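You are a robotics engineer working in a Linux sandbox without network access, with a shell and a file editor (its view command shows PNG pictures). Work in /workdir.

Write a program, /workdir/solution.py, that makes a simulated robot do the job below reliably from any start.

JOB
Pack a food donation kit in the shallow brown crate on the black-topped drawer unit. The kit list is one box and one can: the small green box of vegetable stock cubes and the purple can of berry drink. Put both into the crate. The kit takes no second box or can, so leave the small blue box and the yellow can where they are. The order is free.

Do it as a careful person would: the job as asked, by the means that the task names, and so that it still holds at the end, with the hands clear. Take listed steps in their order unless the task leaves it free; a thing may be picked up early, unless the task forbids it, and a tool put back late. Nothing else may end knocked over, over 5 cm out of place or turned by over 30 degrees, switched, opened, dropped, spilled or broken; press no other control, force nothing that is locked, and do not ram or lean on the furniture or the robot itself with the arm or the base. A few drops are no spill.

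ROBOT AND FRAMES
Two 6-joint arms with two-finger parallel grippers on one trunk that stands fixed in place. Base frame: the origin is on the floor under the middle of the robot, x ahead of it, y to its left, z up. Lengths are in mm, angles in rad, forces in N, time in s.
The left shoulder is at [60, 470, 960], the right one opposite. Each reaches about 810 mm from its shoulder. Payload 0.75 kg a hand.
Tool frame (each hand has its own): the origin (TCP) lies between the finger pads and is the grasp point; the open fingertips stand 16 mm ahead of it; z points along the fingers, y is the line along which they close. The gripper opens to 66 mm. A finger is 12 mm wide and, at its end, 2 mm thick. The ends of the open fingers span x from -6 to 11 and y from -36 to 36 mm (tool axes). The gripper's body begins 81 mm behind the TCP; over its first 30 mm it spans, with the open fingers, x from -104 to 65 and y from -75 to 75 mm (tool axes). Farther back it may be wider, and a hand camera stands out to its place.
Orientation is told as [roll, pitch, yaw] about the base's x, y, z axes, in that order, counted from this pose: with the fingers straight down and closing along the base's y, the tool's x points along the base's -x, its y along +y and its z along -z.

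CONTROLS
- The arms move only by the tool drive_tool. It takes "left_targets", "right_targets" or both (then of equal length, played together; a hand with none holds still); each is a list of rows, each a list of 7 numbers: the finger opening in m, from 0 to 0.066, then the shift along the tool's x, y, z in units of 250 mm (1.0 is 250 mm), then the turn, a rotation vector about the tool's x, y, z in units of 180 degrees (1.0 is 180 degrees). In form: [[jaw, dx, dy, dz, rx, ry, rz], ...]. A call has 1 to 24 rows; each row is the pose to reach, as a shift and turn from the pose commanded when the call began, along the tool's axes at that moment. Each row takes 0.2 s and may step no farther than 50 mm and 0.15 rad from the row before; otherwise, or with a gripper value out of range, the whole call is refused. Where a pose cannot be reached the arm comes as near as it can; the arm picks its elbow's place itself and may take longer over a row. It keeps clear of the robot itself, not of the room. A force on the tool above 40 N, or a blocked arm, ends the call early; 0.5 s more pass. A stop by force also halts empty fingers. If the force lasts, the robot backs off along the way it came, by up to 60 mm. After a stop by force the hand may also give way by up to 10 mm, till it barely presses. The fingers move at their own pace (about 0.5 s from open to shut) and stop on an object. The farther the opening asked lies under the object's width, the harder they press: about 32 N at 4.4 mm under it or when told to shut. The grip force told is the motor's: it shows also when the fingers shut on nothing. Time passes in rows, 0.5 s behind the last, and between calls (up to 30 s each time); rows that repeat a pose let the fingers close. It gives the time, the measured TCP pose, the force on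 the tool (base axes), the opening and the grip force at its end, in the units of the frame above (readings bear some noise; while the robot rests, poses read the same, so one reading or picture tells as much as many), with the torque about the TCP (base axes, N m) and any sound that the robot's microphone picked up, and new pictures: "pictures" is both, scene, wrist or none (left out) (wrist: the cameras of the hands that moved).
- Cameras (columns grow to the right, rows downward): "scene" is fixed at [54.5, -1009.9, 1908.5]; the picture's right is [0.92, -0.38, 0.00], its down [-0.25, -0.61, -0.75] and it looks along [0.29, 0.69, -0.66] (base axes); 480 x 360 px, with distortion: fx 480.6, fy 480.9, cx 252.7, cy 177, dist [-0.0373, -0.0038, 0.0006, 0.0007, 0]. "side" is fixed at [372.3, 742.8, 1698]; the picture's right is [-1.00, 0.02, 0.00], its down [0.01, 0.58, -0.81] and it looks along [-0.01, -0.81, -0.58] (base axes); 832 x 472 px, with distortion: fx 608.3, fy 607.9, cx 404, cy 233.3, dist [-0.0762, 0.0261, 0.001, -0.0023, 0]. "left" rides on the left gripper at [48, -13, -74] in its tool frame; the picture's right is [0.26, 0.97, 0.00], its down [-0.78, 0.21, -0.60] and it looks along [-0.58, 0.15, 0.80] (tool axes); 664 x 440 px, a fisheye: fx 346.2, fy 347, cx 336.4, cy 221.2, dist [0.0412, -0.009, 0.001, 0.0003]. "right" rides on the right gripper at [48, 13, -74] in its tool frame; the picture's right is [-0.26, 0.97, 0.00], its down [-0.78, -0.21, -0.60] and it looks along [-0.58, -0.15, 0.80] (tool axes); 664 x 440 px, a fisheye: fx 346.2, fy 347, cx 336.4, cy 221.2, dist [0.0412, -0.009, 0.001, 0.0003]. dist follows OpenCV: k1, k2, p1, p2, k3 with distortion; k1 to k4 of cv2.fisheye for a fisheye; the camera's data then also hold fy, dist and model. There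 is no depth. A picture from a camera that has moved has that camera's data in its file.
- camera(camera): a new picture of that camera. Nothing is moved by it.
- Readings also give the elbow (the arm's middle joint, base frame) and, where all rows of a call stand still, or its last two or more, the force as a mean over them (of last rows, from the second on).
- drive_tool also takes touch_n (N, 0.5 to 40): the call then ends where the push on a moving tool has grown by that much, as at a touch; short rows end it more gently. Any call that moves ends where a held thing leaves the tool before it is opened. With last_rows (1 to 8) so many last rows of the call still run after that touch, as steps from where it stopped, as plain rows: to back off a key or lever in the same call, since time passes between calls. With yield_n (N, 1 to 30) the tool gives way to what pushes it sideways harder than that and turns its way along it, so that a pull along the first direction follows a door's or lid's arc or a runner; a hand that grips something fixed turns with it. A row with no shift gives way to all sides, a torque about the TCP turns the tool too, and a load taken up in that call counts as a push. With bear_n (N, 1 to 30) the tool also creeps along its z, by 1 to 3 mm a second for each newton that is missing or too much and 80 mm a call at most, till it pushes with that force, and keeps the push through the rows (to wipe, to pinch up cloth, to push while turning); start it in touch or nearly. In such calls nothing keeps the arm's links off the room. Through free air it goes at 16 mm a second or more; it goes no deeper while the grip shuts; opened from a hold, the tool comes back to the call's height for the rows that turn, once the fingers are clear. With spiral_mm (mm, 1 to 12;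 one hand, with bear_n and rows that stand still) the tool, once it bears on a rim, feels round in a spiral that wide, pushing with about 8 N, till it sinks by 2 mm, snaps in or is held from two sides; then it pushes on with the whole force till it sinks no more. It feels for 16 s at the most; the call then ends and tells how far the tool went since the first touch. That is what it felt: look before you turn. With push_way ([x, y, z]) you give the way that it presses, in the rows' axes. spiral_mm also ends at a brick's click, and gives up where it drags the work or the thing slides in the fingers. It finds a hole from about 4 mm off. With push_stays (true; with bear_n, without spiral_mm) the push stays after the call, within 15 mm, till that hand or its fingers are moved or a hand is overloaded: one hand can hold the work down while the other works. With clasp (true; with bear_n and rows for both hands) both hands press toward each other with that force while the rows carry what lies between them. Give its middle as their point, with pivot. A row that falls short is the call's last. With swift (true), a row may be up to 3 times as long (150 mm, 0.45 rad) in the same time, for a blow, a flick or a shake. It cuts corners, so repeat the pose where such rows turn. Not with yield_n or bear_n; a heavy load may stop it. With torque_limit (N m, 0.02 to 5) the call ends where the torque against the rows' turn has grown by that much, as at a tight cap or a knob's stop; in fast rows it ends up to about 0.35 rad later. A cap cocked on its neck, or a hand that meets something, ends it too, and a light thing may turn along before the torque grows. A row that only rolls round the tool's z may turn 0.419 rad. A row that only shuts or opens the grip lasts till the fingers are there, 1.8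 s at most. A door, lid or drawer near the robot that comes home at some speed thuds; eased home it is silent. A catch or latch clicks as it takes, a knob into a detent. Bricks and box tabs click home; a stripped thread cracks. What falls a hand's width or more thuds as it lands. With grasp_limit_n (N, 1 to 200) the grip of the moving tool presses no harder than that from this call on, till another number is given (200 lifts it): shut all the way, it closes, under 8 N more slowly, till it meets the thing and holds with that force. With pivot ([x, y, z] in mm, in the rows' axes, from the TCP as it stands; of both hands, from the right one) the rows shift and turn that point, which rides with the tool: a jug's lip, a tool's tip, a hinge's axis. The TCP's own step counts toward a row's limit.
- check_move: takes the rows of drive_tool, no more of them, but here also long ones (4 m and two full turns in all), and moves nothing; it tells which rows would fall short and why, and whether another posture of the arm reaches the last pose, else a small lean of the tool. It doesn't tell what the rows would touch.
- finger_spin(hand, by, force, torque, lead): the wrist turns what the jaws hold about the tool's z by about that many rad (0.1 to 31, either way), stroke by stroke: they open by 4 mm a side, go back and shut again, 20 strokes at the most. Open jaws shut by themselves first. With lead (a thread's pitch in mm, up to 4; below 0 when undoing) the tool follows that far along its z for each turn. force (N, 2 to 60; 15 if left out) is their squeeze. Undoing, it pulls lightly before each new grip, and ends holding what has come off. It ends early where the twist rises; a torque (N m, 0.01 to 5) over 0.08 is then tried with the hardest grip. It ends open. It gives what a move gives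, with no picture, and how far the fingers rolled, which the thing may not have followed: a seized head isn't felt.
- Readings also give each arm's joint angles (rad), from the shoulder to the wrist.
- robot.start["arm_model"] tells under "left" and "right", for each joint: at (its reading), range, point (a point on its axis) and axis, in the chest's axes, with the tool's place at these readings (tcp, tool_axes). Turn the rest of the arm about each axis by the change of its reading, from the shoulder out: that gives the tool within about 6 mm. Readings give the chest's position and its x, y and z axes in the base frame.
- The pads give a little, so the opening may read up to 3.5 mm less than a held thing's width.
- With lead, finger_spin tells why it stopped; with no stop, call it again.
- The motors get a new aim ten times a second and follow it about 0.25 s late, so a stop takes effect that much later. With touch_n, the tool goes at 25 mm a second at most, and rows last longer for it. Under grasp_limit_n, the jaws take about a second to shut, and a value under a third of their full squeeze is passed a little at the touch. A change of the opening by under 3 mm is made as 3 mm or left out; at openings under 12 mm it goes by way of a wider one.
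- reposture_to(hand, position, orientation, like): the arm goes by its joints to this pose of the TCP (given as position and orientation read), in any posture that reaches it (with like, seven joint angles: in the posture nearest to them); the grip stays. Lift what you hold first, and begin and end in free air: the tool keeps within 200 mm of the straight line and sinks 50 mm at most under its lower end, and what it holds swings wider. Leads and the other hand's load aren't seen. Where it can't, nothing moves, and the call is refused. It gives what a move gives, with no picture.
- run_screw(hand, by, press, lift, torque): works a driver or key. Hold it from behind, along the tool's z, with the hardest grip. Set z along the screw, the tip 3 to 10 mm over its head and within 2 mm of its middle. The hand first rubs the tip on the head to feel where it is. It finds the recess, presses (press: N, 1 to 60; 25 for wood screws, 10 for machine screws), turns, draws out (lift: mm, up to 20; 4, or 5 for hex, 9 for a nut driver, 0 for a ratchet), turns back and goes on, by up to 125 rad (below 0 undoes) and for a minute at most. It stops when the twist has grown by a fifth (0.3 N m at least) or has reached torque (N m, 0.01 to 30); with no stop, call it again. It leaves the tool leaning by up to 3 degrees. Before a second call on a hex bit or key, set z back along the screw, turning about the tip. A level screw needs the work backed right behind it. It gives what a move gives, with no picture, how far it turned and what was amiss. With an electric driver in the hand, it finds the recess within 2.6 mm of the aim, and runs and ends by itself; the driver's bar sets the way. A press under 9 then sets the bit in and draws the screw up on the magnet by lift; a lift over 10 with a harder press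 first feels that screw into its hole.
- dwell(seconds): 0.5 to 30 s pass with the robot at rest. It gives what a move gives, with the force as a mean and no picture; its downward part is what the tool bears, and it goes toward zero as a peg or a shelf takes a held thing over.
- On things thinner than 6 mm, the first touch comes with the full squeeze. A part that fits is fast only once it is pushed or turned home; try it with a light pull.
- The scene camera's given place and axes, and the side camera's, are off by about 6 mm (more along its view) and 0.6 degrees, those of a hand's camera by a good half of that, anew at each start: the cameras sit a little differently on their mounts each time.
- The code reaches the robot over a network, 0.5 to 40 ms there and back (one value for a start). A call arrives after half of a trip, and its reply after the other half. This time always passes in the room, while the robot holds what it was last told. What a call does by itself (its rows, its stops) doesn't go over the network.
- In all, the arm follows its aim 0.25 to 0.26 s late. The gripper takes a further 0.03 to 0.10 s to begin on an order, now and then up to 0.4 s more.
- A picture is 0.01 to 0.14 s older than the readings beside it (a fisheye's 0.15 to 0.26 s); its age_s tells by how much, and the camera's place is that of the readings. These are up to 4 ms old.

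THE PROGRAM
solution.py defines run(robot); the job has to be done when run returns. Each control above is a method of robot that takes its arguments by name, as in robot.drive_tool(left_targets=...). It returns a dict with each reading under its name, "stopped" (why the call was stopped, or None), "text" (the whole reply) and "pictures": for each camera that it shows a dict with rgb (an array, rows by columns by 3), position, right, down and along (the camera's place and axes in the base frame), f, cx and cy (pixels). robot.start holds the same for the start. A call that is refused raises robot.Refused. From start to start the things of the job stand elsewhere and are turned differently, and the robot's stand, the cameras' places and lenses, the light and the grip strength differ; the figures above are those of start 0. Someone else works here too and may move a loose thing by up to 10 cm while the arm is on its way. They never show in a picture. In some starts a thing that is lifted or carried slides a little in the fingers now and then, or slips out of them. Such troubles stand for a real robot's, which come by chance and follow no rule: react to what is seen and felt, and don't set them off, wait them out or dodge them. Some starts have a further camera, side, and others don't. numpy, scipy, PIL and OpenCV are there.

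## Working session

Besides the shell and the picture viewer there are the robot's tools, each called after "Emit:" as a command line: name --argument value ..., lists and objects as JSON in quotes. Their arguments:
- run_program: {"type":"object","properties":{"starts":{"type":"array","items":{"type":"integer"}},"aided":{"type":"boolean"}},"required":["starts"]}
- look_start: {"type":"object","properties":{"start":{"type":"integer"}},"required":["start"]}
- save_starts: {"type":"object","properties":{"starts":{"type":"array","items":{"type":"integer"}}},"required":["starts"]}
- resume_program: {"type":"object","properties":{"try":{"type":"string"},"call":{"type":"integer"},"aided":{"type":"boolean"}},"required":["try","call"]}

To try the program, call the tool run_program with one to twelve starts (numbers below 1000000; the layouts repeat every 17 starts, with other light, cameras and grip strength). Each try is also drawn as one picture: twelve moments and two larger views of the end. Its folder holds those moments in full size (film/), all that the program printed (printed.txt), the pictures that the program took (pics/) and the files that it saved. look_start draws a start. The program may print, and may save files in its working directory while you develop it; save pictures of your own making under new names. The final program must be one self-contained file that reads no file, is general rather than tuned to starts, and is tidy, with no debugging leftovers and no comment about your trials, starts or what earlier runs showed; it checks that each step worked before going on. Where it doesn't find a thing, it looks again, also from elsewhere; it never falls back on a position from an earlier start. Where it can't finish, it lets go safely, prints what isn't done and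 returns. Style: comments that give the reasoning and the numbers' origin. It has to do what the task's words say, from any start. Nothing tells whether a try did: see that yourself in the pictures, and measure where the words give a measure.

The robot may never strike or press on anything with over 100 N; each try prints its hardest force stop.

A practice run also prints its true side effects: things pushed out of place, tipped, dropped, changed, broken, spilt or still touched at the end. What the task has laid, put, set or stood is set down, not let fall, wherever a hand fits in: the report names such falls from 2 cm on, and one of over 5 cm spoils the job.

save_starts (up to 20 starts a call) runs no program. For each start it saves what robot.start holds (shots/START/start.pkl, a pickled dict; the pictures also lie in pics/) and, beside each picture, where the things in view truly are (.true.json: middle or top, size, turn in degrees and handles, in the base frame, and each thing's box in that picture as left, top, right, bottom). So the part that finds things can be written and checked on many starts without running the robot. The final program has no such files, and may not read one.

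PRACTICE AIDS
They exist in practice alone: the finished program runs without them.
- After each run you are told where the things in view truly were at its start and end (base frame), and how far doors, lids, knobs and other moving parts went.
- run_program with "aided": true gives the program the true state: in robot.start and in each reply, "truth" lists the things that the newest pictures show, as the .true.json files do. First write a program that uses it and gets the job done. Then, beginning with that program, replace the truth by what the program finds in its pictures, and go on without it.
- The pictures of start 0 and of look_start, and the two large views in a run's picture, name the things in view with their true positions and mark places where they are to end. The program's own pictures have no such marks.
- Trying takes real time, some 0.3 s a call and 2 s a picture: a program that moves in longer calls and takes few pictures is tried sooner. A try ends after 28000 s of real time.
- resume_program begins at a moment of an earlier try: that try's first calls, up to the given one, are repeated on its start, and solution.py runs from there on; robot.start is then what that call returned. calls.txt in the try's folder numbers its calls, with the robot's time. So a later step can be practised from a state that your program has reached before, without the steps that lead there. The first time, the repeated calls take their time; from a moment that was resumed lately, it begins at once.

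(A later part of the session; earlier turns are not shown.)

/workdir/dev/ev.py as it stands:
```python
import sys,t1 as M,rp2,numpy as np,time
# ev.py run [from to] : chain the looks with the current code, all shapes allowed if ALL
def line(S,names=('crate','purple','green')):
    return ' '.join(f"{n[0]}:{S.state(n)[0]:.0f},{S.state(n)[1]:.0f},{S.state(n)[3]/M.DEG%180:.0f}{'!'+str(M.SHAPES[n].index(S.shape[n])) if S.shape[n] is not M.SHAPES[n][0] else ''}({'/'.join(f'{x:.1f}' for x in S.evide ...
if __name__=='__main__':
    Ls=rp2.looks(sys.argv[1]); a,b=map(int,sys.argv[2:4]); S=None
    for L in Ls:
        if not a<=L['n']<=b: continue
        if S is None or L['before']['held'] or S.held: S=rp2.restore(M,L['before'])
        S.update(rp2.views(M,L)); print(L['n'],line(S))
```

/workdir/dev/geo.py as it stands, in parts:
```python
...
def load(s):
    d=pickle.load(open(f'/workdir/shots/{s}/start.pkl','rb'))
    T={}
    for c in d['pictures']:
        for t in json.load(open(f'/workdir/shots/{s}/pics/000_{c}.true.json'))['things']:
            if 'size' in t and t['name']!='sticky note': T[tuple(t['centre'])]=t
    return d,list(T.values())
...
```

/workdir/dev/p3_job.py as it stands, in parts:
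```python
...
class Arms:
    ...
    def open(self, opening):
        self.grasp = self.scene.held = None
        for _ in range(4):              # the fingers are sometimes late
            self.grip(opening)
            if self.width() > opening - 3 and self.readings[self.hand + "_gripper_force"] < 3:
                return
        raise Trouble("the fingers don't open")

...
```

```bash
cd /workdir/dev; cat p2_kin.py
```

```text
# ---------------------------------------------------------------- planning

RISE, LEAN, BANK = np.eye(6)[[2, 4, 5]]         # unit changes of a pose
LEANS = np.arange(0, 51, 5) * DEG
# While it pulls up, the shoulder's friction holds the arm this angle under its command.
SAG = 0.055


def hull_points(x0, x1, y0, y1, z0, z1):
    """Points on a block's surface, at most 20 mm apart."""
    lines = [np.linspace(a, b, int(np.ceil((b - a) / 20)) + 1) for a, b in ((x0, x1), (y0, y1), (z0, z1))]
    points = np.array(list(itertools.product(*lines)))
    return points[((points == points.min(0)) | (points == points.max(0))).any(1)]


# The gripper's body within its told bounds: the finger rail, the hand camera
# on the side toward the robot, the bracket on the far side, and the motor.
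BODY = np.vstack([hull_points(-30, 30, -75, 75, -120, -81), hull_points(35, 65, -28, 28, -100, -74),
                  hull_points(-104, -35, -25, 25, -120, -81), hull_points(-35, 35, -35, 35, -200, -140)])


def backed(pose, distance):
    """The pose that far back along the fingers."""
    return pose - np.r_[distance * tool_axes(pose)[:, 2], 0, 0, 0]


def hand_points(jaw):
    finger = np.vstack([np.linspace(a, b, 4).reshape(-1, 3) for a, b in zip(FINGER, FINGER[1:])]) + [0, jaw / 2, 0]
    return np.vstack([finger, finger * [1, -1, 1], BODY])


def shortfall(margin, wanted):
    """The cost of a margin in mm: it grows below the wanted one, and steeply below zero."""
    return np.maximum(wanted - margin, 0) ** 2 + 30 * np.minimum(margin, 0) ** 2


class Grasp:
    """A way to hold a thing that rests so: the hand's heading, lean and bank, the
    TCP's height over the thing's foot, and the play beside each open finger."""

    def __init__(self, shape, state, angles, height, play):
        heading, lean, bank = angles
        if shape is not STANDING_CAN:   # the nearest heading that closes across the thing
            heading += wrap(state[3] - heading, np.pi)
        self.shape, self.height, self.play = shape, height, play
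        self.pose = np.r_[state[:3] + height * UP, heading, lean, bank]
        self.width = 2 * shape.half[1]
        self.jaw = min(self.width + 2 * play, JAW_OPEN)
        # The thing's edges in the tool frame, once the pads have squared it.
        self.load = (shape.edge_points[::4] - height * UP) @ tool_axes(lean * LEAN)

    def ready(self, back=0):
        """The pose from which the hand aims, with the fingertips about 25 mm off the thing."""
        if self.shape is STANDING_CAN:
            return backed(self.pose + (CAN_HEIGHT - 37 - self.height) * RISE, 85 + back)
        return backed(self.pose, (75 if self.shape is LYING_CAN else 55) + back)


class Planner:
    """Chooses poses and routes for one hand by their margins of reach and clearance."""

    def __init__(self, scene, hand):
        self.scene, self.hand, self.shoulder = scene, hand, SHOULDER[hand]

    def bearing(self, places):
        return np.arctan2(places[..., 1] - self.shoulder[1], places[..., 0] - self.shoulder[0])

    def reading_for(self, poses):
        """What the arm reads when the hand truly has these poses."""
        error = self.scene.state(self.hand)
        axes = tool_axes(poses) @ rot(error[3:]).T
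        return poses[..., :3] - axes @ error[:3], axes

    def slack(self, poses):
        """How far poses lie within the arm's range, with a radian counted as 200 mm."""
        at, axes = self.reading_for(poses)
        wrist = at - WRIST_TO_TCP * axes[..., 2] - self.shoulder
        reach = np.linalg.norm(wrist, axis=-1)
        corner = np.arccos(np.clip((FOREARM ** 2 + reach ** 2 - UPPER_ARM ** 2) / (2 * FOREARM * reach), -1, 1))
        slope = (np.arcsin(wrist[..., 2] / reach) - corner)[..., None]
        forearm = np.cos(slope) * unit(wrist * [1, 1, 0]) + np.sin(slope) * UP
        bend = np.arccos(np.clip((forearm * axes[..., 2]).sum(-1), -1, 1))
        roll = np.arccos(np.clip((unit(np.cross(forearm, axes[..., 2])) * axes[..., 1]).sum(-1), -1, 1))
        # The arm is driven to 598 mm at most and sags from there.  The wrist bends
        # to 2.2 rad and rolls to 2.97; nearly straight, it would spin the forearm.
        return np.minimum.reduce([590 - reach, reach - 170, 200 * (2.14 - bend), 200 * (bend - 0.2),
                                  200 * (2.85 - roll)])

    def eased(self, poses):
        """The poses, tilted outward as far as the arm needs to reach them, by 20 degrees at most."""
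        aside = (self.bearing(poses) - poses[..., 3])[..., None]
        options = poses + np.multiply.outer(np.arange(21) * DEG, np.cos(aside) * LEAN + np.sin(aside) * BANK)
        best = np.minimum(self.slack(options), 12).argmax(0)
        return np.take_along_axis(options, best[None, ..., None], 0)[0]

    def clearance(self, poses, points, without=(), top=True):
        """Per pose, the least distance from these points of the tool frame to the top and the things."""
        world = points @ np.swapaxes(tool_axes(poses), -1, -2) + poses[..., None, :3]
        gaps = [world[..., 2] - TOP_Z if top else np.full(world.shape[:-1], np.inf)]
        for name, shape in self.scene.shape.items():
            if name in without:
                continue
            at, turn = self.scene.thing_pose(name)
            local = (world - at) @ turn - shape.middle
            x, y, z = np.moveaxis(np.abs(local) - shape.half, -1, 0)
            if shape is STANDING_CAN:
                x, y = np.hypot(local[..., 0], local[..., 1]) - CAN_RADIUS, z.clip(max=0) - 99
            elif name == "crate":       # only its walls
                x, y = np.abs(np.maximum(x, y) + CRATE_WALL / 2) - CRATE_WALL / 2, z.clip(max=0) - 99
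            outside = np.sqrt(x.clip(0) ** 2 + y.clip(0) ** 2 + z.clip(0) ** 2)
            gaps.append(outside + np.maximum.reduce([x, y, z]).clip(max=0))
        return np.min(gaps, 0).min(-1)

    def view(self, place, height=TOP_Z + 50):
        """A pose from which the hand's camera has the place above the fingers in its picture."""
        poses = np.array([[*place[:2], height, self.bearing(place), lean, 0] for lean in LEANS[1:9]])
        poses[:, :3] -= tool_axes(poses) @ [-42, 0, 205]
        return poses[np.minimum(self.slack(poses), 15).argmax()]

    def route(self, start, goal, points, gap, without=(), stay_up=False):
        """The straight way from start to goal, raised where these points of the tool
        frame need it to keep the gap.  It begins over start and ends over goal."""
        count = 2 + int(max(np.linalg.norm((goal - start)[:2]) / 20, abs(goal - start)[3] / 0.15))
        line, rises = np.linspace(start, goal, count), np.arange(0, 221, 10)
        sag = SAG * np.linalg.norm(line[:, :2] - self.shoulder[:2], axis=1, keepdims=True) * RISE
        gaps = [self.clearance(self.eased(line + rise * RISE) - sag, points, without) for rise in rises]
        needed = rises[np.minimum(gaps, gap).argmax(0)]
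        if stay_up:
            needed = np.maximum.accumulate(needed)
        # Be up one step early and stay up one step longer, on ramps of 30 mm a step.
        apart = np.abs(np.subtract.outer(np.arange(count), np.arange(count)))
        return self.eased(line + (needed - 30 * (apart - 1).clip(0)).max(1, keepdims=True) * RISE)

    def spot(self, name, grasp, lean, reserved=None):
        """The best pose for setting the thing down in the crate at this lean: (cost, pose)."""
        at, turn = self.scene.thing_pose("crate")
        # The fridge stands behind the crate and a wall may stand at its end, so the hand keeps off both.
        places = at + np.array([(x, y, 0) for x in range(-90, 49, 6) for y in range(-112, 113, 16)]) @ turn.T
        poses = np.c_[places, self.bearing(places), np.tile([lean, 0], (len(places), 1))]
        poses[:, 2] = self.resting_height(grasp, lean, TOP_Z + CRATE_FLOOR)
        costs = shortfall(self.slack(poses), 16) - 0.05 * self.scene.inset(places).clip(max=90)
        if reserved is not None:        # half the hand's width and half the can's, with 25 mm to spare
            costs += shortfall(np.linalg.norm(places[:, :2] - reserved[:2], axis=1) - 108, 25) / 2
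        costs += shortfall(self.clearance(poses, grasp.load, [name], top=False), 28)
        best = np.argsort(costs)[:80]
        costs = costs[best] + shortfall(self.clearance(poses[best], hand_points(grasp.jaw), [name], top=False), 18)
        # A tilted thing tips into place when let go; a can stands it less well than a box.
        tilt = abs(lean - grasp.pose[4]) / DEG
        return costs.min() + (8 if grasp.shape is STANDING_CAN else 1.5) * tilt ** 2, poses[best[costs.argmin()]]

    @staticmethod
    def resting_height(grasp, lean, floor):
        return floor - (grasp.load @ tool_axes(lean * LEAN).T)[:, 2].min()

    def best_spot(self, name, grasp, reserved):
        leans = grasp.pose[4] + np.arange(0, 31, 5) * DEG
        return min((self.spot(name, grasp, lean, reserved) for lean in leans), key=lambda found: found[0])

    def grasps(self, name, lean):
        """The grasps to choose from at this lean, grouped by their height."""
        shape, state = self.scene.shape[name], self.scene.state(name)
        # A low grip leaves a thing room to slide in the fingers; a high one keeps the hand over the
        # crate's rim.  A thing that lies across the arm may need a bank, as far as the lower
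        # fingertip stays off the top.  The aim is good to 3 mm, so 7 mm of play will do in a tight place.
        if shape is STANDING_CAN:
            turns, plays, banks = (0, -20, 20, -45, 45), [0], {58: [0], 68: [0], 78: [0]}
        elif shape is LYING_CAN:
            turns, plays, banks = (-90, 90), [0], {28: [0], 35: (0, -12, 12, -24, 24)}
        else:
            turns, plays, banks = (-90, 90), (13, 7), {max(2 * shape.half[2] - 14, 26): (0, -12, 12)}
        return [[Grasp(shape, state, (self.bearing(state) + turn * DEG, lean, bank * DEG), height, play)
                 for turn, bank, play in itertools.product(turns, banks[height], plays)] for height in banks]

    def best_grasp(self, name, reserved):
        """The grasp with the best margins, both here and in the crate."""
        bearing = self.bearing(self.scene.state(name))
        # A standing can is best seen from a leaning hand.
        leans, liked = (LEANS[3:], 35 * DEG) if self.scene.shape[name] is STANDING_CAN else (LEANS[:-2], 15 * DEG)
        best = (np.inf, None)
        for group in (group for lean in leans for group in self.grasps(name, lean)):
            there = self.best_spot(name, group[0], reserved)[0]
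            for grasp in group:
                way = np.vstack([np.linspace(grasp.pose, grasp.ready(15), 5), grasp.pose + 30 * RISE])
                gap = self.clearance(way, hand_points(grasp.jaw), [name], top=False).min()
                turn, lean, bank = grasp.pose[3:] - [bearing, liked, 0]
                cost = (there + shortfall(gap, 22) + shortfall(self.slack(way).min(), 10)
                        + 8 * turn ** 2 + 100 * lean ** 2 + 1500 * bank ** 2 + 4 * grasp.height - 5 * grasp.play)
                if cost < best[0]:
                    best = (cost, grasp)
        return best

    def at_wall(self, crate, quarter, along, beyond, lean):
        """The pose 15 mm under the rim of a crate that stands so, along and beyond a wall.
        The hand heads into the crate, that many quarter turns from the crate's x."""
        bearing = self.bearing(crate)
        heading = bearing + wrap(crate[3] + quarter * np.pi / 2 - bearing)
        offset = [beyond - CRATE_SIZE[quarter % 2] / 2, along, CRATE_SIZE[2] - 15]
        return np.r_[crate[:3] + rot(heading * UP) @ offset, heading, lean, 0]

    def stroke(self, home):
        """The two poses between which the open fingers slide the crate home by one
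        of its near walls: from inside to draw it in, from outside to push it away."""
        crate = self.scene.state("crate")
        shift, outward = np.array([home[:2] - crate[:2], crate[:2] - self.shoulder[:2]]) @ rot(crate[3] * UP)[:2, :2]
        axis = np.abs(shift).argmax()
        quarter, push = axis + 2 * (outward[axis] < 0), shift[axis] * np.sign(outward[axis])
        # A push off the middle turns the crate as well, by the lever over the square
        # of its floor's radius of gyration (136 mm) for each mm that it slides.
        lever = -136 ** 2 * wrap(home[3] - crate[3], np.pi) / np.copysign(max(abs(push), 15), push)
        span = CRATE_SIZE[1 - axis] / 2 - 70
        best = (np.inf, None)
        for along, lean in itertools.product(np.linspace(-span, span, 13), LEANS[1:]):
            # Inside, the rim meets a finger's near edge, 14 mm from the TCP and tapered
            # by 10 degrees; outside, the wall meets its tip, 12 mm beyond the TCP.
            touch = CRATE_WALL + 14 * np.cos(lean) + (15 + 14 * np.sin(lean)) * np.tan(lean + 10 * DEG)
            touch, run_up = (touch, 20) if push < 0 else (-12, -20)
            ends = np.array([self.at_wall(crate, quarter, along, touch + run_up, lean),
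                             self.at_wall(home, quarter, along, touch, lean)])
            gap = self.clearance(ends, hand_points(JAW_OPEN), ["crate"]).min()
            slack = self.slack(ends).min()
            cost = (shortfall(slack, 12) + shortfall(gap, 20) + 100 * (lean - 20 * DEG) ** 2
                    + ((along - np.clip(lever, -span, span)) / 10) ** 2)
            if cost < best[0] and min(gap, slack) > -5:
                best = (cost, ends)
        return best[1]
```

```bash
cd /workdir/dev; cat p3_job.py
```

```text
# ------------------------------------------------------------------ acting

class Trouble(Exception):
    """A step didn't work out."""


class Arms:
    """Drives one hand at a time, so that it truly gets where it is sent."""

    def __init__(self, robot):
        self.robot, self.readings = robot, robot.start
        self.commands = {hand: read_pose(robot.start, hand) for hand in HANDS}
        self.scene = Scene()
        self.fixed = [name for name in robot.start["pictures"] if name not in HANDS]
        self.scene.update([View(name, picture, robot.start) for name, picture in robot.start["pictures"].items()])
        self.grasp = None               # set while the hand holds something
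        self.mishap = False             # set once something has fallen or been bumped
        self.use(HANDS[0])

    def use(self, hand):
        self.hand, self.plan = hand, Planner(self.scene, hand)
        self.jaw = min(self.width(), JAW_OPEN)

    def width(self):
        return self.readings[self.hand + "_grip_width"]

    def pose(self):
        at, axes = self.scene.true_tool(self.hand, read_pose(self.readings, self.hand))
        bearing = self.plan.bearing(at)
        heading = bearing + wrap(np.arctan2(-axes[0, 1], axes[1, 1]) - bearing)
        return np.r_[at, heading, np.arcsin([axes[:2, 2] @ [np.cos(heading), np.sin(heading)], axes[2, 1]])]

    def miss(self, pose):
        """How far the hand is from the pose: ahead, to the left and above."""
        return (self.pose() - pose)[:3] @ rot(pose[3] * UP)

    def look(self, cameras):
        self.readings = self.robot.dwell(seconds=0.5)       # pictures are up to 0.26 s old
        self.check_hold()
        if self.grasp:
            self.scene.put(self.scene.held, self.grasp.shape, self.pose()[:4] - [0, 0, self.grasp.height, 0])
        self.scene.update([View(name, self.robot.camera(camera=name)["pictures"][name], self.readings)
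                           for name in (self.hand, *cameras)])

    def send(self, rows, **options):
        """One call of drive_tool; the rows are shifts and turns from the commanded pose."""
        targets = [[self.jaw / 1000, *map(float, np.r_[row[:3] / 250, row[3:] / np.pi])] for row in rows]
        hand, (at, axes) = self.hand, self.commands[self.hand]
        reply = self.readings = self.robot.drive_tool(**{hand + "_targets": targets}, **options)
        short = any("out of reach" in key for key in reply)
        self.commands[hand] = (read_pose(reply, hand) if reply["stopped"] or short
                               else (at + axes @ rows[-1][:3], axes @ rot(rows[-1][3:])))
        self.check_hold()
        if reply["stopped"]:
            self.upset(f"the arm {reply['stopped']}")
        if short:                       # the command is left unknown, so set it to the reading
            self.readings = self.robot.reposture_to(hand=hand, position=reply[hand + "_position"],
                                                    orientation=reply[hand + "_orientation"],
                                                    like=reply[hand + "_joint angles"])
            raise Trouble("the arm doesn't reach that far")

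    def upset(self, reason):
        """Give up the step after a fall or a bump, which may have nudged the light crate."""
        self.mishap = True
        if "crate" in self.scene.shape:
            self.scene.put("crate", CRATE, self.scene.state("crate"), [20, 20, 1, 6 * DEG])
        raise Trouble(reason)

    def steer(self, way, pace, lag=(0, np.eye(3))):
        """Lead the command through these poses at pace mm a row, ahead of them by the lag."""
        todo = [(at + lag[0], lag[1] @ axes) for at, axes in zip(*self.plan.reading_for(np.array(way)))]
        while todo:
            at, axes = self.commands[self.hand]
            rows = [np.zeros(6)]
            while todo and len(rows) <= 24:
                step = np.r_[(todo[0][0] - at) @ axes, rot_vector(axes.T @ todo[0][1])] - rows[-1]
                count = 1 + int(max(np.linalg.norm(step[:3]) / pace, np.linalg.norm(step[3:]) / 0.12))
                rows.append(rows[-1] + step / count)
                if count == 1:
                    todo.pop(0)
            self.send(rows[1:])

    def move(self, pose, pace=25):
        """Go straight to a pose nearby, making up for the lag that the arm has now."""
        (at, axes), (commanded_at, commanded_axes) = read_pose(self.readings, self.hand), self.commands[self.hand]
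        self.steer([pose], pace, (commanded_at - at, commanded_axes @ axes.T))

    def settle(self, pose, tolerance, tries=4):
        """Friction leaves the arm up to 30 mm short after it has turned back, so ask again."""
        for _ in range(tries):
            if np.all(np.abs(self.miss(pose)) <= tolerance):
                return
            self.move(pose)

    def travel(self, goal):
        """Bring the empty hand to a pose, keeping 25 mm off everything on the way."""
        way = self.plan.route(self.pose(), goal, hand_points(self.jaw), 25)
        self.steer(way, 35)

    def grip(self, opening, limit=200):
        self.jaw = opening
        self.send(np.zeros((3, 6)), grasp_limit_n=limit)

    def open(self, opening):
        self.grasp = self.scene.held = None
        for _ in range(4):              # the fingers are sometimes late
            self.grip(opening)
            if self.width() > opening - 3 and self.readings[self.hand + "_gripper_force"] < 3:
                return
        raise Trouble("the fingers don't open")

    def check_hold(self):
        """Fingers that have lost the thing run on inward, by more than the 3.5 mm that the pads give."""
        if self.grasp and self.width() < self.grasp.width - 6:
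            name = self.scene.held
            self.leave(name, self.grasp.shape)
            self.scene.confirmed.discard(name)
            self.upset("it slipped out of the fingers")

    def leave(self, name, shape, spread=None):
        """From now on, expect the thing under the hand."""
        pose = self.pose()
        self.scene.put(name, shape, [*pose[:2], self.scene.foot_height(name, shape, pose), pose[3]], spread)
        self.grasp = self.scene.held = None


class Packer(Arms):
    """The job: find each thing, take it, set it down in the crate and see that it is there."""

    def __init__(self, robot):
        super().__init__(robot)
        self.packed = set()
        self.home = None                # where the crate stood before any mishap
        self.strokes = 0                # how often it has been slid back

    def attempt(self, subject, step, *arguments):
        """Run a step, and tell whether it worked."""
        try:
            step(*arguments)
        except (Trouble, self.robot.Refused) as trouble:
            print(f"{subject}: {trouble}")
            return False
        return True

    def choose_hand(self):
        """Take the hand that is nearer to the work, and draw the other one out of the way."""
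        places = [self.scene.state(name)[:2] for name in ("crate", *KIT) if name in self.scene.shape]
        idle, working = sorted(HANDS, key=lambda hand: -sum(np.sum((p - SHOULDER[hand][:2]) ** 2) for p in places))
        self.use(idle)
        self.attempt("the idle arm", self.draw_back)
        self.use(working)

    def draw_back(self):
        """Bring the hand near its own shoulder, as high as it starts: there is room along its own arm."""
        pose, shoulder = self.pose(), self.plan.shoulder[:2]
        if np.linalg.norm(pose[:2] - shoulder) > 280 or pose[2] < TOP_Z + 200:
            self.travel(np.r_[shoulder + 240 * unit(pose[:2] - shoulder), TOP_Z + 255, self.plan.bearing(pose), 0, 0])

    def lookouts(self):
        """Places that together cover the top: before the crate, in it, and to both sides."""
        shoulder = self.plan.shoulder[:2]
        crate = self.scene.state("crate")[:2] if "crate" in self.scene.shape else np.array([500.0, 0.0])
        outward = unit(crate - shoulder)
        left = np.array([-outward[1], outward[0]])
        return [shoulder + 380 * outward, crate, shoulder + 450 * outward + 170 * left,
                shoulder + 450 * outward - 170 * left, shoulder + 280 * outward]

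    def find(self, name):
        """Look until the hand's camera shows the thing where the others agree that it is."""
        lookouts = self.lookouts() * 2
        aimed = False
        while lookouts:
            aimed = name in self.scene.shape and not aimed
            self.travel(self.plan.view(self.scene.state(name) if aimed else lookouts.pop(0)))
            self.look(self.fixed)
            if self.scene.evidence[name][self.hand] > 0.15 and (aimed or name in self.scene.confirmed):
                return
        raise Trouble("it can't be found")

    def in_crate(self, name):
        if name not in self.scene.shape or "crate" not in self.scene.shape:
            return False
        return self.scene.inset(self.scene.corners(name)).min() > -2

    def reserved(self, name):
        """The box needs the crate's nearest spot: its low hand can't lean as far over the rim."""
        if name == "green" or "green" not in self.scene.shape or self.in_crate("green"):
            return None
        return self.plan.spot("green", self.plan.grasps("green", 25 * DEG)[0][0], 25 * DEG)[1]

    def aim(self, name, grasp):
        """Look at the thing from close by, and give the grasp anew."""
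        self.look(self.fixed[:1])
        if self.scene.shape.get(name) is not grasp.shape or self.scene.evidence[name][self.hand] < 0.08:
            raise Trouble("it isn't where it was")
        fresh = Grasp(grasp.shape, self.scene.state(name), grasp.pose[3:], grasp.height, grasp.play)
        if np.linalg.norm((fresh.pose - grasp.pose)[:2]) > 20 or abs(fresh.pose[3] - grasp.pose[3]) > 15 * DEG:
            raise Trouble("it has been moved")
        return fresh

    def take(self, name):
        grasp = self.plan.best_grasp(name, self.reserved(name))[1]
        self.open(grasp.jaw)
        far = np.array([grasp.ready(back) for back in (70, 45, 20)])
        self.travel(far[self.plan.slack(far).clip(max=0).argmax()])
        grasp = self.aim(name, grasp)
        for _ in range(3):
            self.move(grasp.ready(), 20)
            self.settle(grasp.ready(), [6, 3, 6])
            grasp = self.aim(name, grasp)
            if np.all(np.abs(self.miss(grasp.ready())) < [12, 6, 12]):
                break
        self.scene.fallen.add(name)
        if not self.mishap:
            self.home = self.scene.state("crate")
        if grasp.shape is STANDING_CAN:
            # Come down over the lid, which leaves 5.7 mm on either side; the
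            # fingertips hang 20 mm under the TCP and pass 8 mm over it.
            above = grasp.pose + (CAN_HEIGHT - grasp.height + 28) * RISE
            self.move(above, 15)
            self.settle(above, [6, 1.2, 8], tries=6)
        self.move(grasp.pose, 8)
        self.settle(grasp.pose, [6, 4, 4], tries=2)
        if self.miss(grasp.pose)[2] > 10:
            raise Trouble("the fingers don't get down beside it")
        # The carton is light and would dent; 12 N holds ten times its weight.
        self.grip(0, 12 if name == "green" else 200)
        if not grasp.width - 4 < self.width() < grasp.width + 4:
            raise Trouble(f"the fingers shut to {self.width():.0f} mm")
        self.grasp, self.scene.held = grasp, name

    def carry(self, goal):
        """Bring the held thing over a pose, rising only as it has to, so that a fall is short.
        The gap allows for a slide in the fingers, and for a lying can's swinging about its middle."""
        points = np.vstack([hand_points(self.grasp.width), self.grasp.load])
        gap = 50 if self.grasp.shape is LYING_CAN else 22
        way = self.plan.route(self.pose(), goal, points, gap, [self.scene.held], stay_up=True)
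        self.steer(way[:1], 15)
        self.steer(way[1:], 30)

    def bring(self, name):
        """Bring the thing over its spot, and see that the crate is still under it."""
        for _ in range(3):
            if "crate" not in self.scene.shape:
                raise Trouble("the crate isn't where it was")
            spot = self.plan.best_spot(name, self.grasp, self.reserved(name))[1]
            crate = self.scene.state("crate")
            self.carry(spot)
            self.look(self.fixed)
            change = self.scene.state("crate") - crate
            if np.linalg.norm(change[:2]) + 150 * abs(wrap(change[3], np.pi)) < 12:
                return spot
        raise Trouble("the crate doesn't stay in its place")

    def set_down(self, name, spot):
        """Lower the thing until it rests, let go, and draw the fingers off it."""
        grasp = self.grasp
        top = self.plan.eased(spot + 60 * RISE)
        self.steer([top], 15)
        # In free air the hand stays at most 10 mm over its command.  A thing that has
        # slid in the fingers touches early; the higher up, the surer that has to be.
        for aim in (40, 25, 12, 5, 0, -5, -10, -15, -20):
            self.steer([spot + (top - spot) * aim / 60 if aim > 0 else spot + aim * RISE], 6)
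            height = self.miss(spot)[2]
            if height < -2 or height - aim > 11 + height / 3:
                break
        if height > CRATE_SIZE[2] - 15:
            raise Trouble("it doesn't get down past the rim")
        self.steer([self.pose()], 5)    # take the push off, or the hand drops on letting go
        self.leave(name, grasp.shape, [8, 8, 1, 8 * DEG])
        self.open(grasp.jaw)
        self.withdraw([name])

    def withdraw(self, without=()):
        """Rise off whatever the fingers are near, and go back along them."""
        pose = self.pose()
        if pose[2] < TOP_Z + 170:
            way = self.plan.route(pose, backed(pose, 90), hand_points(self.jaw), 12, without)
            self.steer(way[:1], 10)
            self.steer(way[1:], 20)

    def put_back(self, name):
        self.carry(self.grasp.pose)
        self.set_down(name, self.grasp.pose)

    def back_off(self, name):
        if not self.grasp:
            if not self.jaw:            # shut on nothing, or on the wrong part
                self.open(min(self.width() + 20, JAW_OPEN))
            self.withdraw([name])
            self.open(JAW_OPEN)

    def crate_astray(self):
        """Whether a mishap has left the crate off its place by over half of what counts as moved."""
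        if not self.mishap or self.home is None or "crate" not in self.scene.shape:
            return False
        change = self.scene.state("crate") - self.home
        return np.linalg.norm(change[:2]) > 28 or abs(wrap(change[3], np.pi)) > 17 * DEG

    def slide_crate(self):
        """A can that falls on the rim shoves the light crate aside; slide it back."""
        self.strokes += 1
        stroke = self.plan.stroke(self.home)
        if stroke is None:
            raise Trouble("the hand can't get at the crate to slide it back")
        start, end = stroke
        self.open(JAW_OPEN)
        self.travel(start)
        self.move(start, 10)
        self.settle(start, [8, 10, 5])
        for pose in np.linspace(start, end, 5)[1:]:     # in parts, as the arm's lag changes on the way
            self.move(pose, 8)
        self.move(backed(end, 30), 10)
        self.scene.put("crate", CRATE, self.home)
        self.look(self.fixed)
        self.withdraw()

    def transfer(self, name):
        """Go on with the thing from wherever it is now."""
        if not self.grasp:
            if "crate" not in self.scene.confirmed:
                self.find("crate")
            self.find(name)
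            inside = self.in_crate(name)
            # The crate goes back at once, unless the fallen thing lies in its way.
            if self.crate_astray() and self.strokes < 5 and (
                    inside or self.scene.inset(self.scene.corners(name), self.home).max() < -15):
                self.slide_crate()
                return
            if inside:
                self.packed.add(name)
                return
            self.take(name)
        self.set_down(name, self.bring(name))

    def pack(self, name):
        """Try until the thing is seen in the crate; failing that, leave it where it was taken."""
        for _ in range(12):
            if not self.attempt(KIT[name], self.transfer, name):
                self.attempt(KIT[name], self.back_off, name)
            if name in self.packed:
                return
        for _ in range(3):
            if self.grasp:
                self.attempt(KIT[name], self.put_back, name)
        self.grasp = self.scene.held = None     # if still held, it rests on whatever stopped it
        self.attempt(KIT[name], self.back_off, name)

    def review(self):
        """Take the hand clear, and see that all is still in the crate."""
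        self.draw_back()
        self.look(self.fixed)
        self.packed = {name for name in self.packed if self.in_crate(name)}


def run(robot):
    packer = Packer(robot)
    for _ in range(2):
        packer.choose_hand()
        for name in KIT:
            if name not in packer.packed:
                packer.pack(name)
        packer.attempt("the arm", packer.review)
        if len(packer.packed) == len(KIT):
            break
    for name in KIT:
        print(f"Done: {KIT[name]} is in the crate." if name in packer.packed
              else f"Not done: {KIT[name]} isn't in the crate.")
    if packer.crate_astray():
        print("Not done: the crate has been shoved and isn't back in its place.")
```

```bash
cd /workdir; ls; ls tries 2>/dev/null | tail -3; cat dev/tr.sh; for f in $(find . -name trace.txt | sort); do grep -H "take/grip" $f | sed -E 's/^\.\/[a-z_]*\/([^/]*)\/.*w=([0-9.]+) g=([0-9.]+).*/\1 \2 \3/'; done | awk '$2>50' | awk '{printf "%s:%s/%s  ", $1,$2,$3} END {print ""}' | fold -w 220
```

```text
__pycache__
dev
pics
runs
shots
solution.py
start0
#!/bin/bash
# tr.sh run from to : compact trace
sed -n "${2:-1},${3:-400}p" /workdir/runs/$1/trace.txt | sed -E 's/ y:[^ ]+ b:[^ ]+//; s/\] \[[^]]*\] \[[^]]*\]$/]/; s/ +/ /g; s/\[ /[/g' | cut -c1-${W:-170}
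007_start0:64.8/31.8  008_start1:64.8/29.3  008_start2:64.8/26.6  008_start3:64.5/32.7  008_start4:64.2/33.1  008_start5:64.8/22.5  008_start6:64.9/32.6  008_start7:65.0/23.9  008_start7:64.8/23.9  008_start8:64.8/22.3  
009_start10:65.1/26.0  009_start11:64.4/30.0  009_start12:64.1/25.2  009_start13:64.8/32.9  009_start7:65.0/23.8  009_start9:65.5/22.5  009_start9:63.4/22.8  010_start14:64.8/21.2  010_start15:65.2/27.9  010_start16:65.0
/22.7  010_start16:65.0/23.0  010_start17:64.6/33.1  010_start18:64.6/32.5  010_start19:64.4/26.5  010_start20:65.0/26.9  010_start21:64.7/32.8  010_start22:64.7/32.9  010_start23:64.8/26.9  010_start24:65.1/24.9  010_st
art25:64.8/26.1  011_start1:65.1/28.8  011_start1:64.8/29.0  011_start16:65.0/23.1  011_start16:65.0/23.2  011_start2:64.8/27.3  011_start2:64.8/27.2  011_start3:64.7/33.3  011_start3:64.7/33.1  013_start10:65.3/26.3  01
3_start10:65.0/25.6  013_start11:65.1/29.9  013_start11:65.1/29.6  013_start12:64.1/24.6  013_start12:64.7/25.2  013_start2:64.8/27.2  013_start2:64.5/26.6  013_start2:64.3/26.7  013_start2:64.8/26.9  013_start4:64.2/32.
9  013_start4:63.7/33.0  013_start5:64.8/22.7  013_start5:61.0/23.1  013_start5:64.8/22.7  013_start6:64.7/33.5  013_start6:64.9/33.0  013_start8:64.5/21.8  013_start8:65.0/22.1  015_start0:64.8/32.2  015_start3:64.7/33.
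3  015_start7:65.0/24.2  016_start11:64.4/30.2  016_start11:63.3/29.1  016_start11:64.8/29.8  016_start13:64.8/32.9  016_start13:64.7/32.6  016_start24:64.8/25.0  016_start24:64.3/24.5  016_start7:65.0/23.8  016_start8:6
5.0/22.5  016_start8:60.8/21.7  016_start8:64.8/21.8  016_start9:65.5/22.7  016_start9:64.8/23.0  016_start9:64.8/22.8  017_start11:64.4/30.5  017_start11:64.0/29.7  017_start14:64.8/21.2  017_start14:65.1/21.3  017_star
t15:64.8/27.6  017_start15:65.2/28.1  017_start18:65.3/33.2  017_start18:62.4/33.0  017_start5:64.8/22.8  017_start5:64.8/23.3  017_start5:64.8/23.3  017_start5:64.8/23.0  017_start5:64.5/23.2  017_start7:65.4/24.0  017_
start7:65.2/24.1  017_start7:65.0/23.8  017_start7:64.3/23.8  019_start26:65.0/32.5  019_start27:65.2/32.4  019_start28:64.8/32.5  019_start29:61.9/24.8  019_start29:62.4/25.0  019_start30:65.0/33.1  019_start31:65.0/31.
8  019_start32:65.5/23.1  019_start33:64.5/25.2  019_start34:65.0/22.6  019_start35:64.8/32.6  019_start36:62.3/32.6  019_start37:64.7/33.0  
```

```bash
cd /workdir/dev; ls ../runs/019_start29 ../runs/019_start29/pics | head -60; cat show.py; cat p9_dev.py; cat ../shots/29/*.true.json 2>/dev/null | head -5; ls ../shots/29 ../shots/29/pics
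```

```text
../runs/019_start29:
calls.txt
film
film.png
log.pkl
pics
printed.txt
solution.py
trace.txt

../runs/019_start29/pics:
000_left.json
000_left.png
000_right.json
000_right.png
000_scene.json
000_scene.png
000_side.json
000_side.png
005_right.json
005_right.png
006_scene.json
006_scene.png
007_side.json
007_side.png
012_right.json
012_right.png
013_scene.json
013_scene.png
017_right.json
017_right.png
018_scene.json
018_scene.png
031_right.json
031_right.png
032_scene.json
032_scene.png
033_side.json
033_side.png
038_right.json
038_right.png
039_scene.json
039_scene.png
043_right.json
043_right.png
044_scene.json
044_scene.png
054_right.json
054_right.png
055_scene.json
055_scene.png
056_side.json
056_side.png
074_right.json
074_right.png
075_scene.json
075_scene.png
076_side.json
076_side.png
079_right.json
import sys,t1 as M,rp2,cv2,numpy as np
from geo import grid
from ev import line
# show.py run:from:call:cam ...   (from = call at which the chain starts; 'a' = logged state)
ims=[]
for a in sys.argv[1:]:
    run,fr,n,cam=a.split(':'); Ls=rp2.looks(run); L=min(Ls,key=lambda L:abs(L['n']-int(n))); V=rp2.views(M,L)
    if fr=='a': S=rp2.restore(M,L['after'])
    elif fr=='b': S=rp2.restore(M,L['before'])
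    else:
        ch=[K for K in Ls if int(fr)<=K['n']<=L['n']]; S=rp2.restore(M,ch[0]['before'])
        for K in ch: S.update(rp2.views(M,K))
        print(line(S))
    i=[v.name[:2] if v.name not in M.HANDS else 'h' for v in V].index(cam); S.mask_robot(V[i])
    im=M.overlay(S,V[i],L['pics'][i]['rgb'],1 if cam=='h' else 3)
    if cam!='h':
        c=(V[i].pixels(S.seen_from(V[i],'purple' if 'purple' in S.shape else 'crate',np.zeros(3)))*3).astype(int); x,y=max(c[0]-332,0),max(c[1]-240,0); im=im[y:y+440,x:x+664]
    o=np.zeros((440,664,3),np.uint8); o[:im.shape[0],:im.shape[1]]=im; cv2.putText(o,a,(5,20),0,.7,(0,255,0),2); ims.append(o)
cv2.imwrite('t.png',grid(ims,2))


# ======== development harness
import pickle, sys, traceback, time
np.set_printoptions(precision=1, suppress=True, linewidth=220)
NOSIDE = %NOSIDE%
TRACE = open('trace.txt', 'w')
def tr(*a): print(*a, file=TRACE, flush=True)
FAULT = %FAULT%
_send = Arms.send
def send(s, rows, **kw):
    """practice only: let go of the thing once in mid carry, to exercise the recovery"""
    R = s.robot
    if FAULT and s.scene.held == FAULT[0] and not R.dropped and traceback.extract_stack()[-3].name == 'carry' and 'way[1:]' in traceback.extract_stack()[-3].line:
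        R.dropped = True
        rng = np.random.default_rng(int(abs(R.start['right_position'][1] * 10 + R.start['pictures']['scene']['position'][0] * 10)))
        at, axes = s.commands[s.hand]; ins = np.array([s.scene.inset(at + axes @ r[:3]) for r in rows])
        want = rng.uniform(*FAULT[1:]); k = int(np.argmin(np.abs(ins - want)))
        # the fingers begin about 0.1 s late, the arm is 0.25 s late
        k = min(k + 1, len(rows) - 1)
        rows = list(rows[:k + 2]); rows = (rows + [rows[-1]] * 7)[:24]
        R.jaws = [s.jaw / 1000] * k + [0.066] * 4 + [0.0] * 24
        tr('    FAULT at row', k, 'inset', round(want), ins.round())
    _send(s, rows, **kw)
Arms.send = send
class Proxy:
    def __init__(s, robot):
        s.r = robot; s.Refused = robot.Refused; s.start = dict(robot.start); s.packer = None; s.dropped = False; s.jaws = None
        if NOSIDE: s.start['pictures'] = {k: v for k, v in s.start['pictures'].items() if k != 'side'}
        s.log = [('start', {}, robot.start)]; s.n = 0
    def __getattr__(s, name):
        f = getattr(s.r, name)
        def call(**kw):
            if s.jaws and name == 'drive_tool':
                for key in kw:
                    if key.endswith('targets'): kw[key] = [[j, *row[1:]] for j, row in zip(s.jaws, kw[key])]
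                s.jaws = None
            r = f(**kw); s.n += 1
            s.log.append((name, kw, r))
            if name == 'drive_tool':
                h = 'left' if 'left_targets' in kw else 'right'; rows = kw[h + '_targets']
                st = [f.name for f in traceback.extract_stack()[:-1]]; st = st[len(st) - st[::-1].index('run'):]
                P = s.packer; P.readings = r; p = P.pose()
                tr(f"{s.n:3d} t={r['t']:5.1f} {'/'.join(x for x in st if x not in ('send','steer','pack','move','sd','attempt','transfer')):22s} n={len(rows):2d} -> {p[:3]} {p[3]/DEG:.0f} {p[4]/DEG:.0f} {p[5]/DEG:.0f} e={read_pose(r,h)[0]-(P.commands[h][0]+P.commands[h][1]@np.array(rows[-1][1:4])*250)} F={np.array(r[h+'_wrist_force'])} w={r[h+'_grip_width']} g={r[h+'_gripper_force']}", 'STOP ' + r['stopped'][:90] if r['stopped'] else '', [l for l in r['text'].split('\n') if 'heard' in l or 'short' in l] or '')
            return r
        return call
run0 = run
_use = Arms.use
def use(s, hand): s.robot.packer = s; _use(s, hand)
Arms.use = use
_upd = Scene.update
def upd(s, views):
    _upd(s, views); h = [v.name for v in views if v.name in HANDS][-1]; e = s.state(h)
    tr('    LOOK', ' '.join(f"{n[0]}:{s.state(n)[0]:.0f},{s.state(n)[1]:.0f},{s.state(n)[3]/DEG:.0f}{'' if s.shape[n] is SHAPES[n][0] else '!'+str(SHAPES[n].index(s.shape[n]))}({'/'.join(f'{x:.1f}' for x in s.evidence[n].values())})" if n in s.shape else n[0] + ':-' for n in THINGS), e[:3], e[3:] / DEG, s.state(h + ' mount'))
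Scene.update = upd
_bg = Planner.best_grasp
def bg(s, name, res):
    c, g = _bg(s, name, res); tr('    GRASP', name, round(c), g.pose[:3], g.pose[3:] / DEG, g.jaw, g.height); return c, g
Planner.best_grasp = bg
_st = Planner.stroke
def st(s, home):
    e = _st(s, home)
    if e is None: tr('    STROKE none'); return e
    tr('    STROKE', e[:, :3].round().tolist(), (e[:, 3:] / DEG).round().tolist(), 'home', home); return e
Planner.stroke = st
_sd = Packer.set_down
def sd(s, name, spot): tr('    SPOT', name, spot[:3], spot[3:] / DEG); _sd(s, name, spot)
Packer.set_down = sd
def run(robot):
    P = Proxy(robot)
    try: run0(P)
    finally:
        TRACE.close()
        pickle.dump(P.log, open('log.pkl', 'wb'))
../shots/29:
pics
start.pkl

../shots/29/pics:
000_left.json
000_left.png
000_left.true.json
000_right.json
000_right.png
000_right.true.json
000_scene.json
000_scene.png
000_scene.true.json
000_side.json
000_side.png
000_side.true.json
```

```bash
cd /workdir/dev; for r in 26 27 28 29 30 31 32 33 34 35 36 37; do echo == $r; W=200 ./tr.sh 019_start$r | grep -E "GRASP purple|SPOT purple|take/grip" | head -4; W=200 ./tr.sh 019_start$r | grep LOOK | tail -1; done
```

```text
== 26
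 GRASP purple 228 [370.8 -231.2 963.3] [37.5 40. 0. ] 66.0 58
 18 t= 19.7 take/grip n= 3 -> [370.6 -231.2 961.6] 37 40 0 e=[0.5 1.3 4.8] F=[0.5 -0.6 5.6] w=65.0 g=32.5 
 SPOT purple [669. -188.6 967. ] [24.8 40. 0. ]
 58 t= 63.4 take/grip n= 3 -> [462.8 -273.5 939.1] -45 10 0 e=[-0.3 2.3 1.9] F=[-0.8 -0.3 5.1] w=28.1 g=9.5 
 LOOK c:606,-139,47(0.9/0.8/1.2) p:675,-186,23(0.9/0.4/0.4) g:514,-98,39(0.6/0.5/0.5) [4.5 -2.2 -1. ]
== 27
 GRASP purple 228 [279.6 -248.4 963.2] [45.3 40. 0. ] 66.0 58
 GRASP purple 229 [334.2 -331. 963. ] [26.9 30. 0. ] 66.0 58
 35 t= 35.7 take/grip n= 3 -> [333.7 -331.4 961.2] 27 30 0 e=[-0. 0.6 3.9] F=[-2.5 -0.3 1.7] w=65.2 g=32.4 
 SPOT purple [603.1 -134.1 967. ] [31.7 30. 0. ]
 LOOK c:608,-76,49(0.8/0.7/0.8) p:608,-135,34(0.9/0.3/0.0) g:493,-41,44(0.4/0.5/0.5) [4.9 -2.3 1. ]
== 28
 GRASP purple 262 [352.8 -194.8 963.4] [43.2 40. 0. ] 66.0 58
 19 t= 20.5 take/grip n= 3 -> [353.7 -197.1 962.7] 43 40 -0 e=[1.7 0.8 6.7] F=[0.3 0. 5.9] w=64.8 g=32.5 
 SPOT purple [618.7 -81.2 967. ] [34.8 40. 0. ]
 59 t= 63.5 take/grip n= 3 -> [476.4 -128.3 940.1] 116 30 0 e=[0.8 -0.9 -5.7] F=[5.2 2.5 0.7] w=28.0 g=9.4 
 LOOK c:652,-28,47(0.6/0.8/0.5) p:623,-79,49(0.8/0.7/0.7) g:534,11,45(0.3/0.7/0.1) [4.4 -7.5 0.8]
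== 29
 GRASP purple 290 [260. -167.2 972.8] [36.5 50. 0. ] 66.0 68
 20 t= 25.1 take/grip n= 3 -> [260.4 -165.7 970.5] 37 50 -0 e=[0.8 0.8 4.9] F=[1.9 1.2 0.4] w=61.9 g=24.8 
 GRASP purple 291 [258.3 -169.4 972.6] [36.6 50. 0. ] 66.0 68
 43 t= 50.4 take/grip n= 3 -> [258.8 -168.7 972.4] 37 50 -0 e=[0.8 1.1 7.7] F=[-1.5 0.4 7.5] w=62.4 g=25.0 
 LOOK c:613,21,47(0.6/1.0/0.6) p:608,-76,-1(0.5/0.3/0.5) g:533,25,46(0.3/0.3/0.8) [4.9 2.8 -5.7]
== 30
 GRASP purple 270 [291.4 -238.3 972.9] [45. 40. 0.] 66.0 68
 19 t= 20.8 take/grip n= 3 -> [291.6 -236.9 971.6] 45 40 -0 e=[0.6 0.6 5.4] F=[1.5 -0.3 6. ] w=65.0 g=33.1 
 SPOT purple [666.1 -177.5 977. ] [25.8 40. 0. ]
 62 t= 69.8 take/grip n= 3 -> [390.6 -83. 932.7] -50 25 -1 e=[0.7 0.6 -14.5] F=[11.3 16.4 0.2] w=28.3 g=10.3 
 LOOK c:676,-113,51(0.8/1.1/0.8) p:672,-179,24(0.8/0.1/0.4) g:556,-88,39(0.3/0.3/0.9) [-3.8 3. 2.4]
== 31
 GRASP purple 229 [354.3 -202. 963.2] [22.3 35. 0. ] 66.0 58
 19 t= 20.6 take/grip n= 3 -> [354. -202.1 961.9] 22 35 -0 e=[1.2 -0.9 4. ] F=[1.7 0.5 6.7] w=65.0 g=31.8 
 SPOT purple [626.7 -130.7 967. ] [30.9 35. 0. ]
 60 t= 62.8 take/grip n= 3 -> [290.1 -135.1 938.8] 68 25 0 e=[0.6 -0.1 2.6] F=[2. 1.7 8.1] w=28.2 g=9.9 
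 LOOK c:593,-29,44(0.7/0.8/0.9) p:628,-128,35(0.7/0.4/0.2) g:518,-35,43(0.3/0.4/0.3) [8.2 3.7 1.4]
== 32
 GRASP purple 273 [407.6 -288.3 973.3] [27.6 45. 0. ] 66.0 68
 19 t= 20.1 take/grip n= 3 -> [410.3 -290. 973.1] 27 45 -0 e=[0.7 -1.1 6.1] F=[0.5 -3. 4.6] w=65.5 g=23.1 
 SPOT purple [635.5 -106.8 977. ] [32.3 45. 0. ]
 58 t= 59.3 take/grip n= 3 -> [465.2 -126.7 939. ] -1 35 0 e=[-1.8 -1.7 1.9] F=[-5.8 -6.4 1.4] w=27.9 g=11.4 
 LOOK c:667,-59,44(0.7/0.7/0.9) p:633,-103,30(0.9/0.5/0.6) g:554,-15,42(0.3/0.3/0.3) [-5.5 -2.2 2.6]
== 33
 GRASP purple 245 [345.5 -177.7 963.2] [45.7 35. 0. ] 66.0 58
 19 t= 21.0 take/grip n= 3 -> [345.6 -178.6 961.9] 45 35 0 e=[0.3 0.5 7. ] F=[-3.8 -2.6 4.2] w=64.5 g=25.2 
 SPOT purple [611. -99.7 967. ] [33.9 35. 0. ]
 61 t= 65.9 take/grip n= 3 -> [440.7 -230.7 938.8] -56 25 0 e=[-1.1 0.1 3.5] F=[-4.7 -5.7 2.4] w=27.9 g=11.3 
 LOOK c:632,-47,50(0.8/1.0/0.6) p:604,-105,33(0.6/0.3/0.3) g:515,-22,45(0.3/0.3/0.3) [8.1 1.6 -0.9]
== 34
 GRASP purple 235 [292.5 -187.4 963.4] [30.6 50. 0. ] 66.0 58
 19 t= 22.1 take/grip n= 3 -> [294.1 -187.2 962.2] 30 50 0 e=[1.2 0. 4.4] F=[-0.5 1.8 5.3] w=65.0 g=22.6 
 SPOT purple [643.6 -82.9 967. ] [33.6 50. 0. ]
 59 t= 67.9 take/grip n= 3 -> [369.6 -261. 937.4] 96 20 0 e=[0.5 0.8 2.1] F=[3.4 -0.1 5.8] w=28.0 g=10.3 
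 LOOK c:634,-98,54(0.9/0.6/1.1) p:650,-77,36(1.0/-0.1/0.6) g:530,-77,39(0.4/0.5/0.9) [-0.6 -2.3 -0.2]
== 35
 GRASP purple 228 [225.2 -229.8 963.3] [55.5 35. 0. ] 66.0 58
 18 t= 20.4 take/grip n= 3 -> [226.2 -228.8 962.2] 56 35 -0 e=[0.7 0.8 3. ] F=[-3.8 -1.1 4.7] w=64.8 g=32.6 
 SPOT purple [469.4 -6.2 967. ] [48.6 35. 0. ]
 58 t= 61.7 take/grip n= 3 -> [328.6 -168. 939.4] 99 15 0 e=[1.6 -0.6 3. ] F=[1.5 2.4 6.1] w=28.1 g=10.0 
 LOOK c:536,-97,42(0.6/1.1/0.8) p:470,-4,52(0.1/0.2/0.6) g:541,-133,33(0.6/0.7/0.6) [-1.6 -1. -5.4]
== 36
 GRASP purple 325 [405.7 -180.6 982.9] [39.9 45. 0. ] 66.0 78
 19 t= 19.7 take/grip n= 3 -> [406.6 -180.1 981.4] 40 45 0 e=[0.4 0.2 4.6] F=[1.6 0.6 7.6] w=62.3 g=32.6 
 SPOT purple [656.8 -153.6 987. ] [27.9 45. 0. ]
 60 t= 59.6 take/grip n= 3 -> [484.9 -205.2 939.8] 41 25 -0 e=[-2.1 -1.3 -0.3] F=[-8.4 -6. 0.7] w=28.3 g=9.7 
 LOOK c:674,-95,56(0.8/1.2/0.8) p:658,-152,30(0.6/0.2/0.4) g:553,-76,39(0.3/0.4/0.2) [-0. -2.3 -2.5]
== 37
 GRASP purple 287 [268.9 -160.9 973.3] [35.9 50. 0. ] 66.0 68
 GRASP purple 289 [341.7 -185.8 973.4] [25.3 50. 0. ] 66.0 68
 38 t= 39.8 take/grip n= 3 -> [340.1 -186.5 966.1] 25 49 -0 e=[0.5 1.6 -4.9] F=[5.9 5.6 -0.9] w=64.7 g=33.0 
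 SPOT purple [529.8 48.7 977. ] [47.8 50. 0. ]
 LOOK c:638,-6,40(0.4/0.3/0.7) p:536,45,48(0.9/0.0/0.4) g:598,-41,39(0.3/0.0/0.2) [-2.9 4.2 -1.4]
```

```bash
cd /workdir/dev; python - <<'E'
import json
for s in (29,):
    print(json.dumps(json.load(open(f'../shots/{s}/pics/000_scene.true.json')))[:1500])
E
cat ev.py | head -40; python show.py 019_start29:a:14:h 019_start29:a:37:h 019_start29:a:47:h 019_start34:a:47:h
```

```text
{"time_s": 0.0, "things": [{"name": "stock cube box", "centre": [404.0, -75.0, 930.0], "size": [70.0, 30.0, 50.0], "yaw": -135.0, "tilt": 0, "foot_top_z": [905.0, 955.0], "box": [257, 203, 285, 240]}, {"name": "onion tray", "centre": [612.0, 18.0, 940.0], "size": [250.0, 400.0, 70.0], "yaw": -133.0, "tilt": 0, "foot_top_z": [905.0, 975.0], "box": [254, 118, 440, 257]}, {"name": "drink can", "centre": [258.0, -166.0, 962.0], "size": [66.0, 66.0, 115.0], "yaw": 41.0, "tilt": 0, "foot_top_z": [905.0, 1020.0], "box": [195, 227, 228, 279]}, {"name": "stock cube box", "centre": [530.0, -198.0, 930.0], "size": [70.0, 30.0, 50.0], "yaw": 43.0, "tilt": 0, "foot_top_z": [905.0, 955.0], "box": [323, 238, 354, 277]}, {"name": "drink can", "centre": [423.0, -293.0, 962.0], "size": [66.0, 66.0, 115.0], "yaw": -166.0, "tilt": 0, "foot_top_z": [905.0, 1020.0], "box": [285, 268, 322, 322]}]}
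import sys,t1 as M,rp2,numpy as np,time
# ev.py run [from to] : chain the looks with the current code, all shapes allowed if ALL
def line(S,names=('crate','purple','green')):
    return ' '.join(f"{n[0]}:{S.state(n)[0]:.0f},{S.state(n)[1]:.0f},{S.state(n)[3]/M.DEG%180:.0f}{'!'+str(M.SHAPES[n].index(S.shape[n])) if S.shape[n] is not M.SHAPES[n][0] else ''}({'/'.join(f'{x:.1f}' for x in S.evidence[n].values())})" if n in S.shape else n[0]+':-' for n in names)
if __name__=='__main__':
    Ls=rp2.looks(sys.argv[1]); a,b=map(int,sys.argv[2:4]); S=None
    for L in Ls:
        if not a<=L['n']<=b: continue
        if S is None or L['before']['held'] or S.held: S=rp2.restore(M,L['before'])
        S.update(rp2.views(M,L)); print(L['n'],line(S))
```

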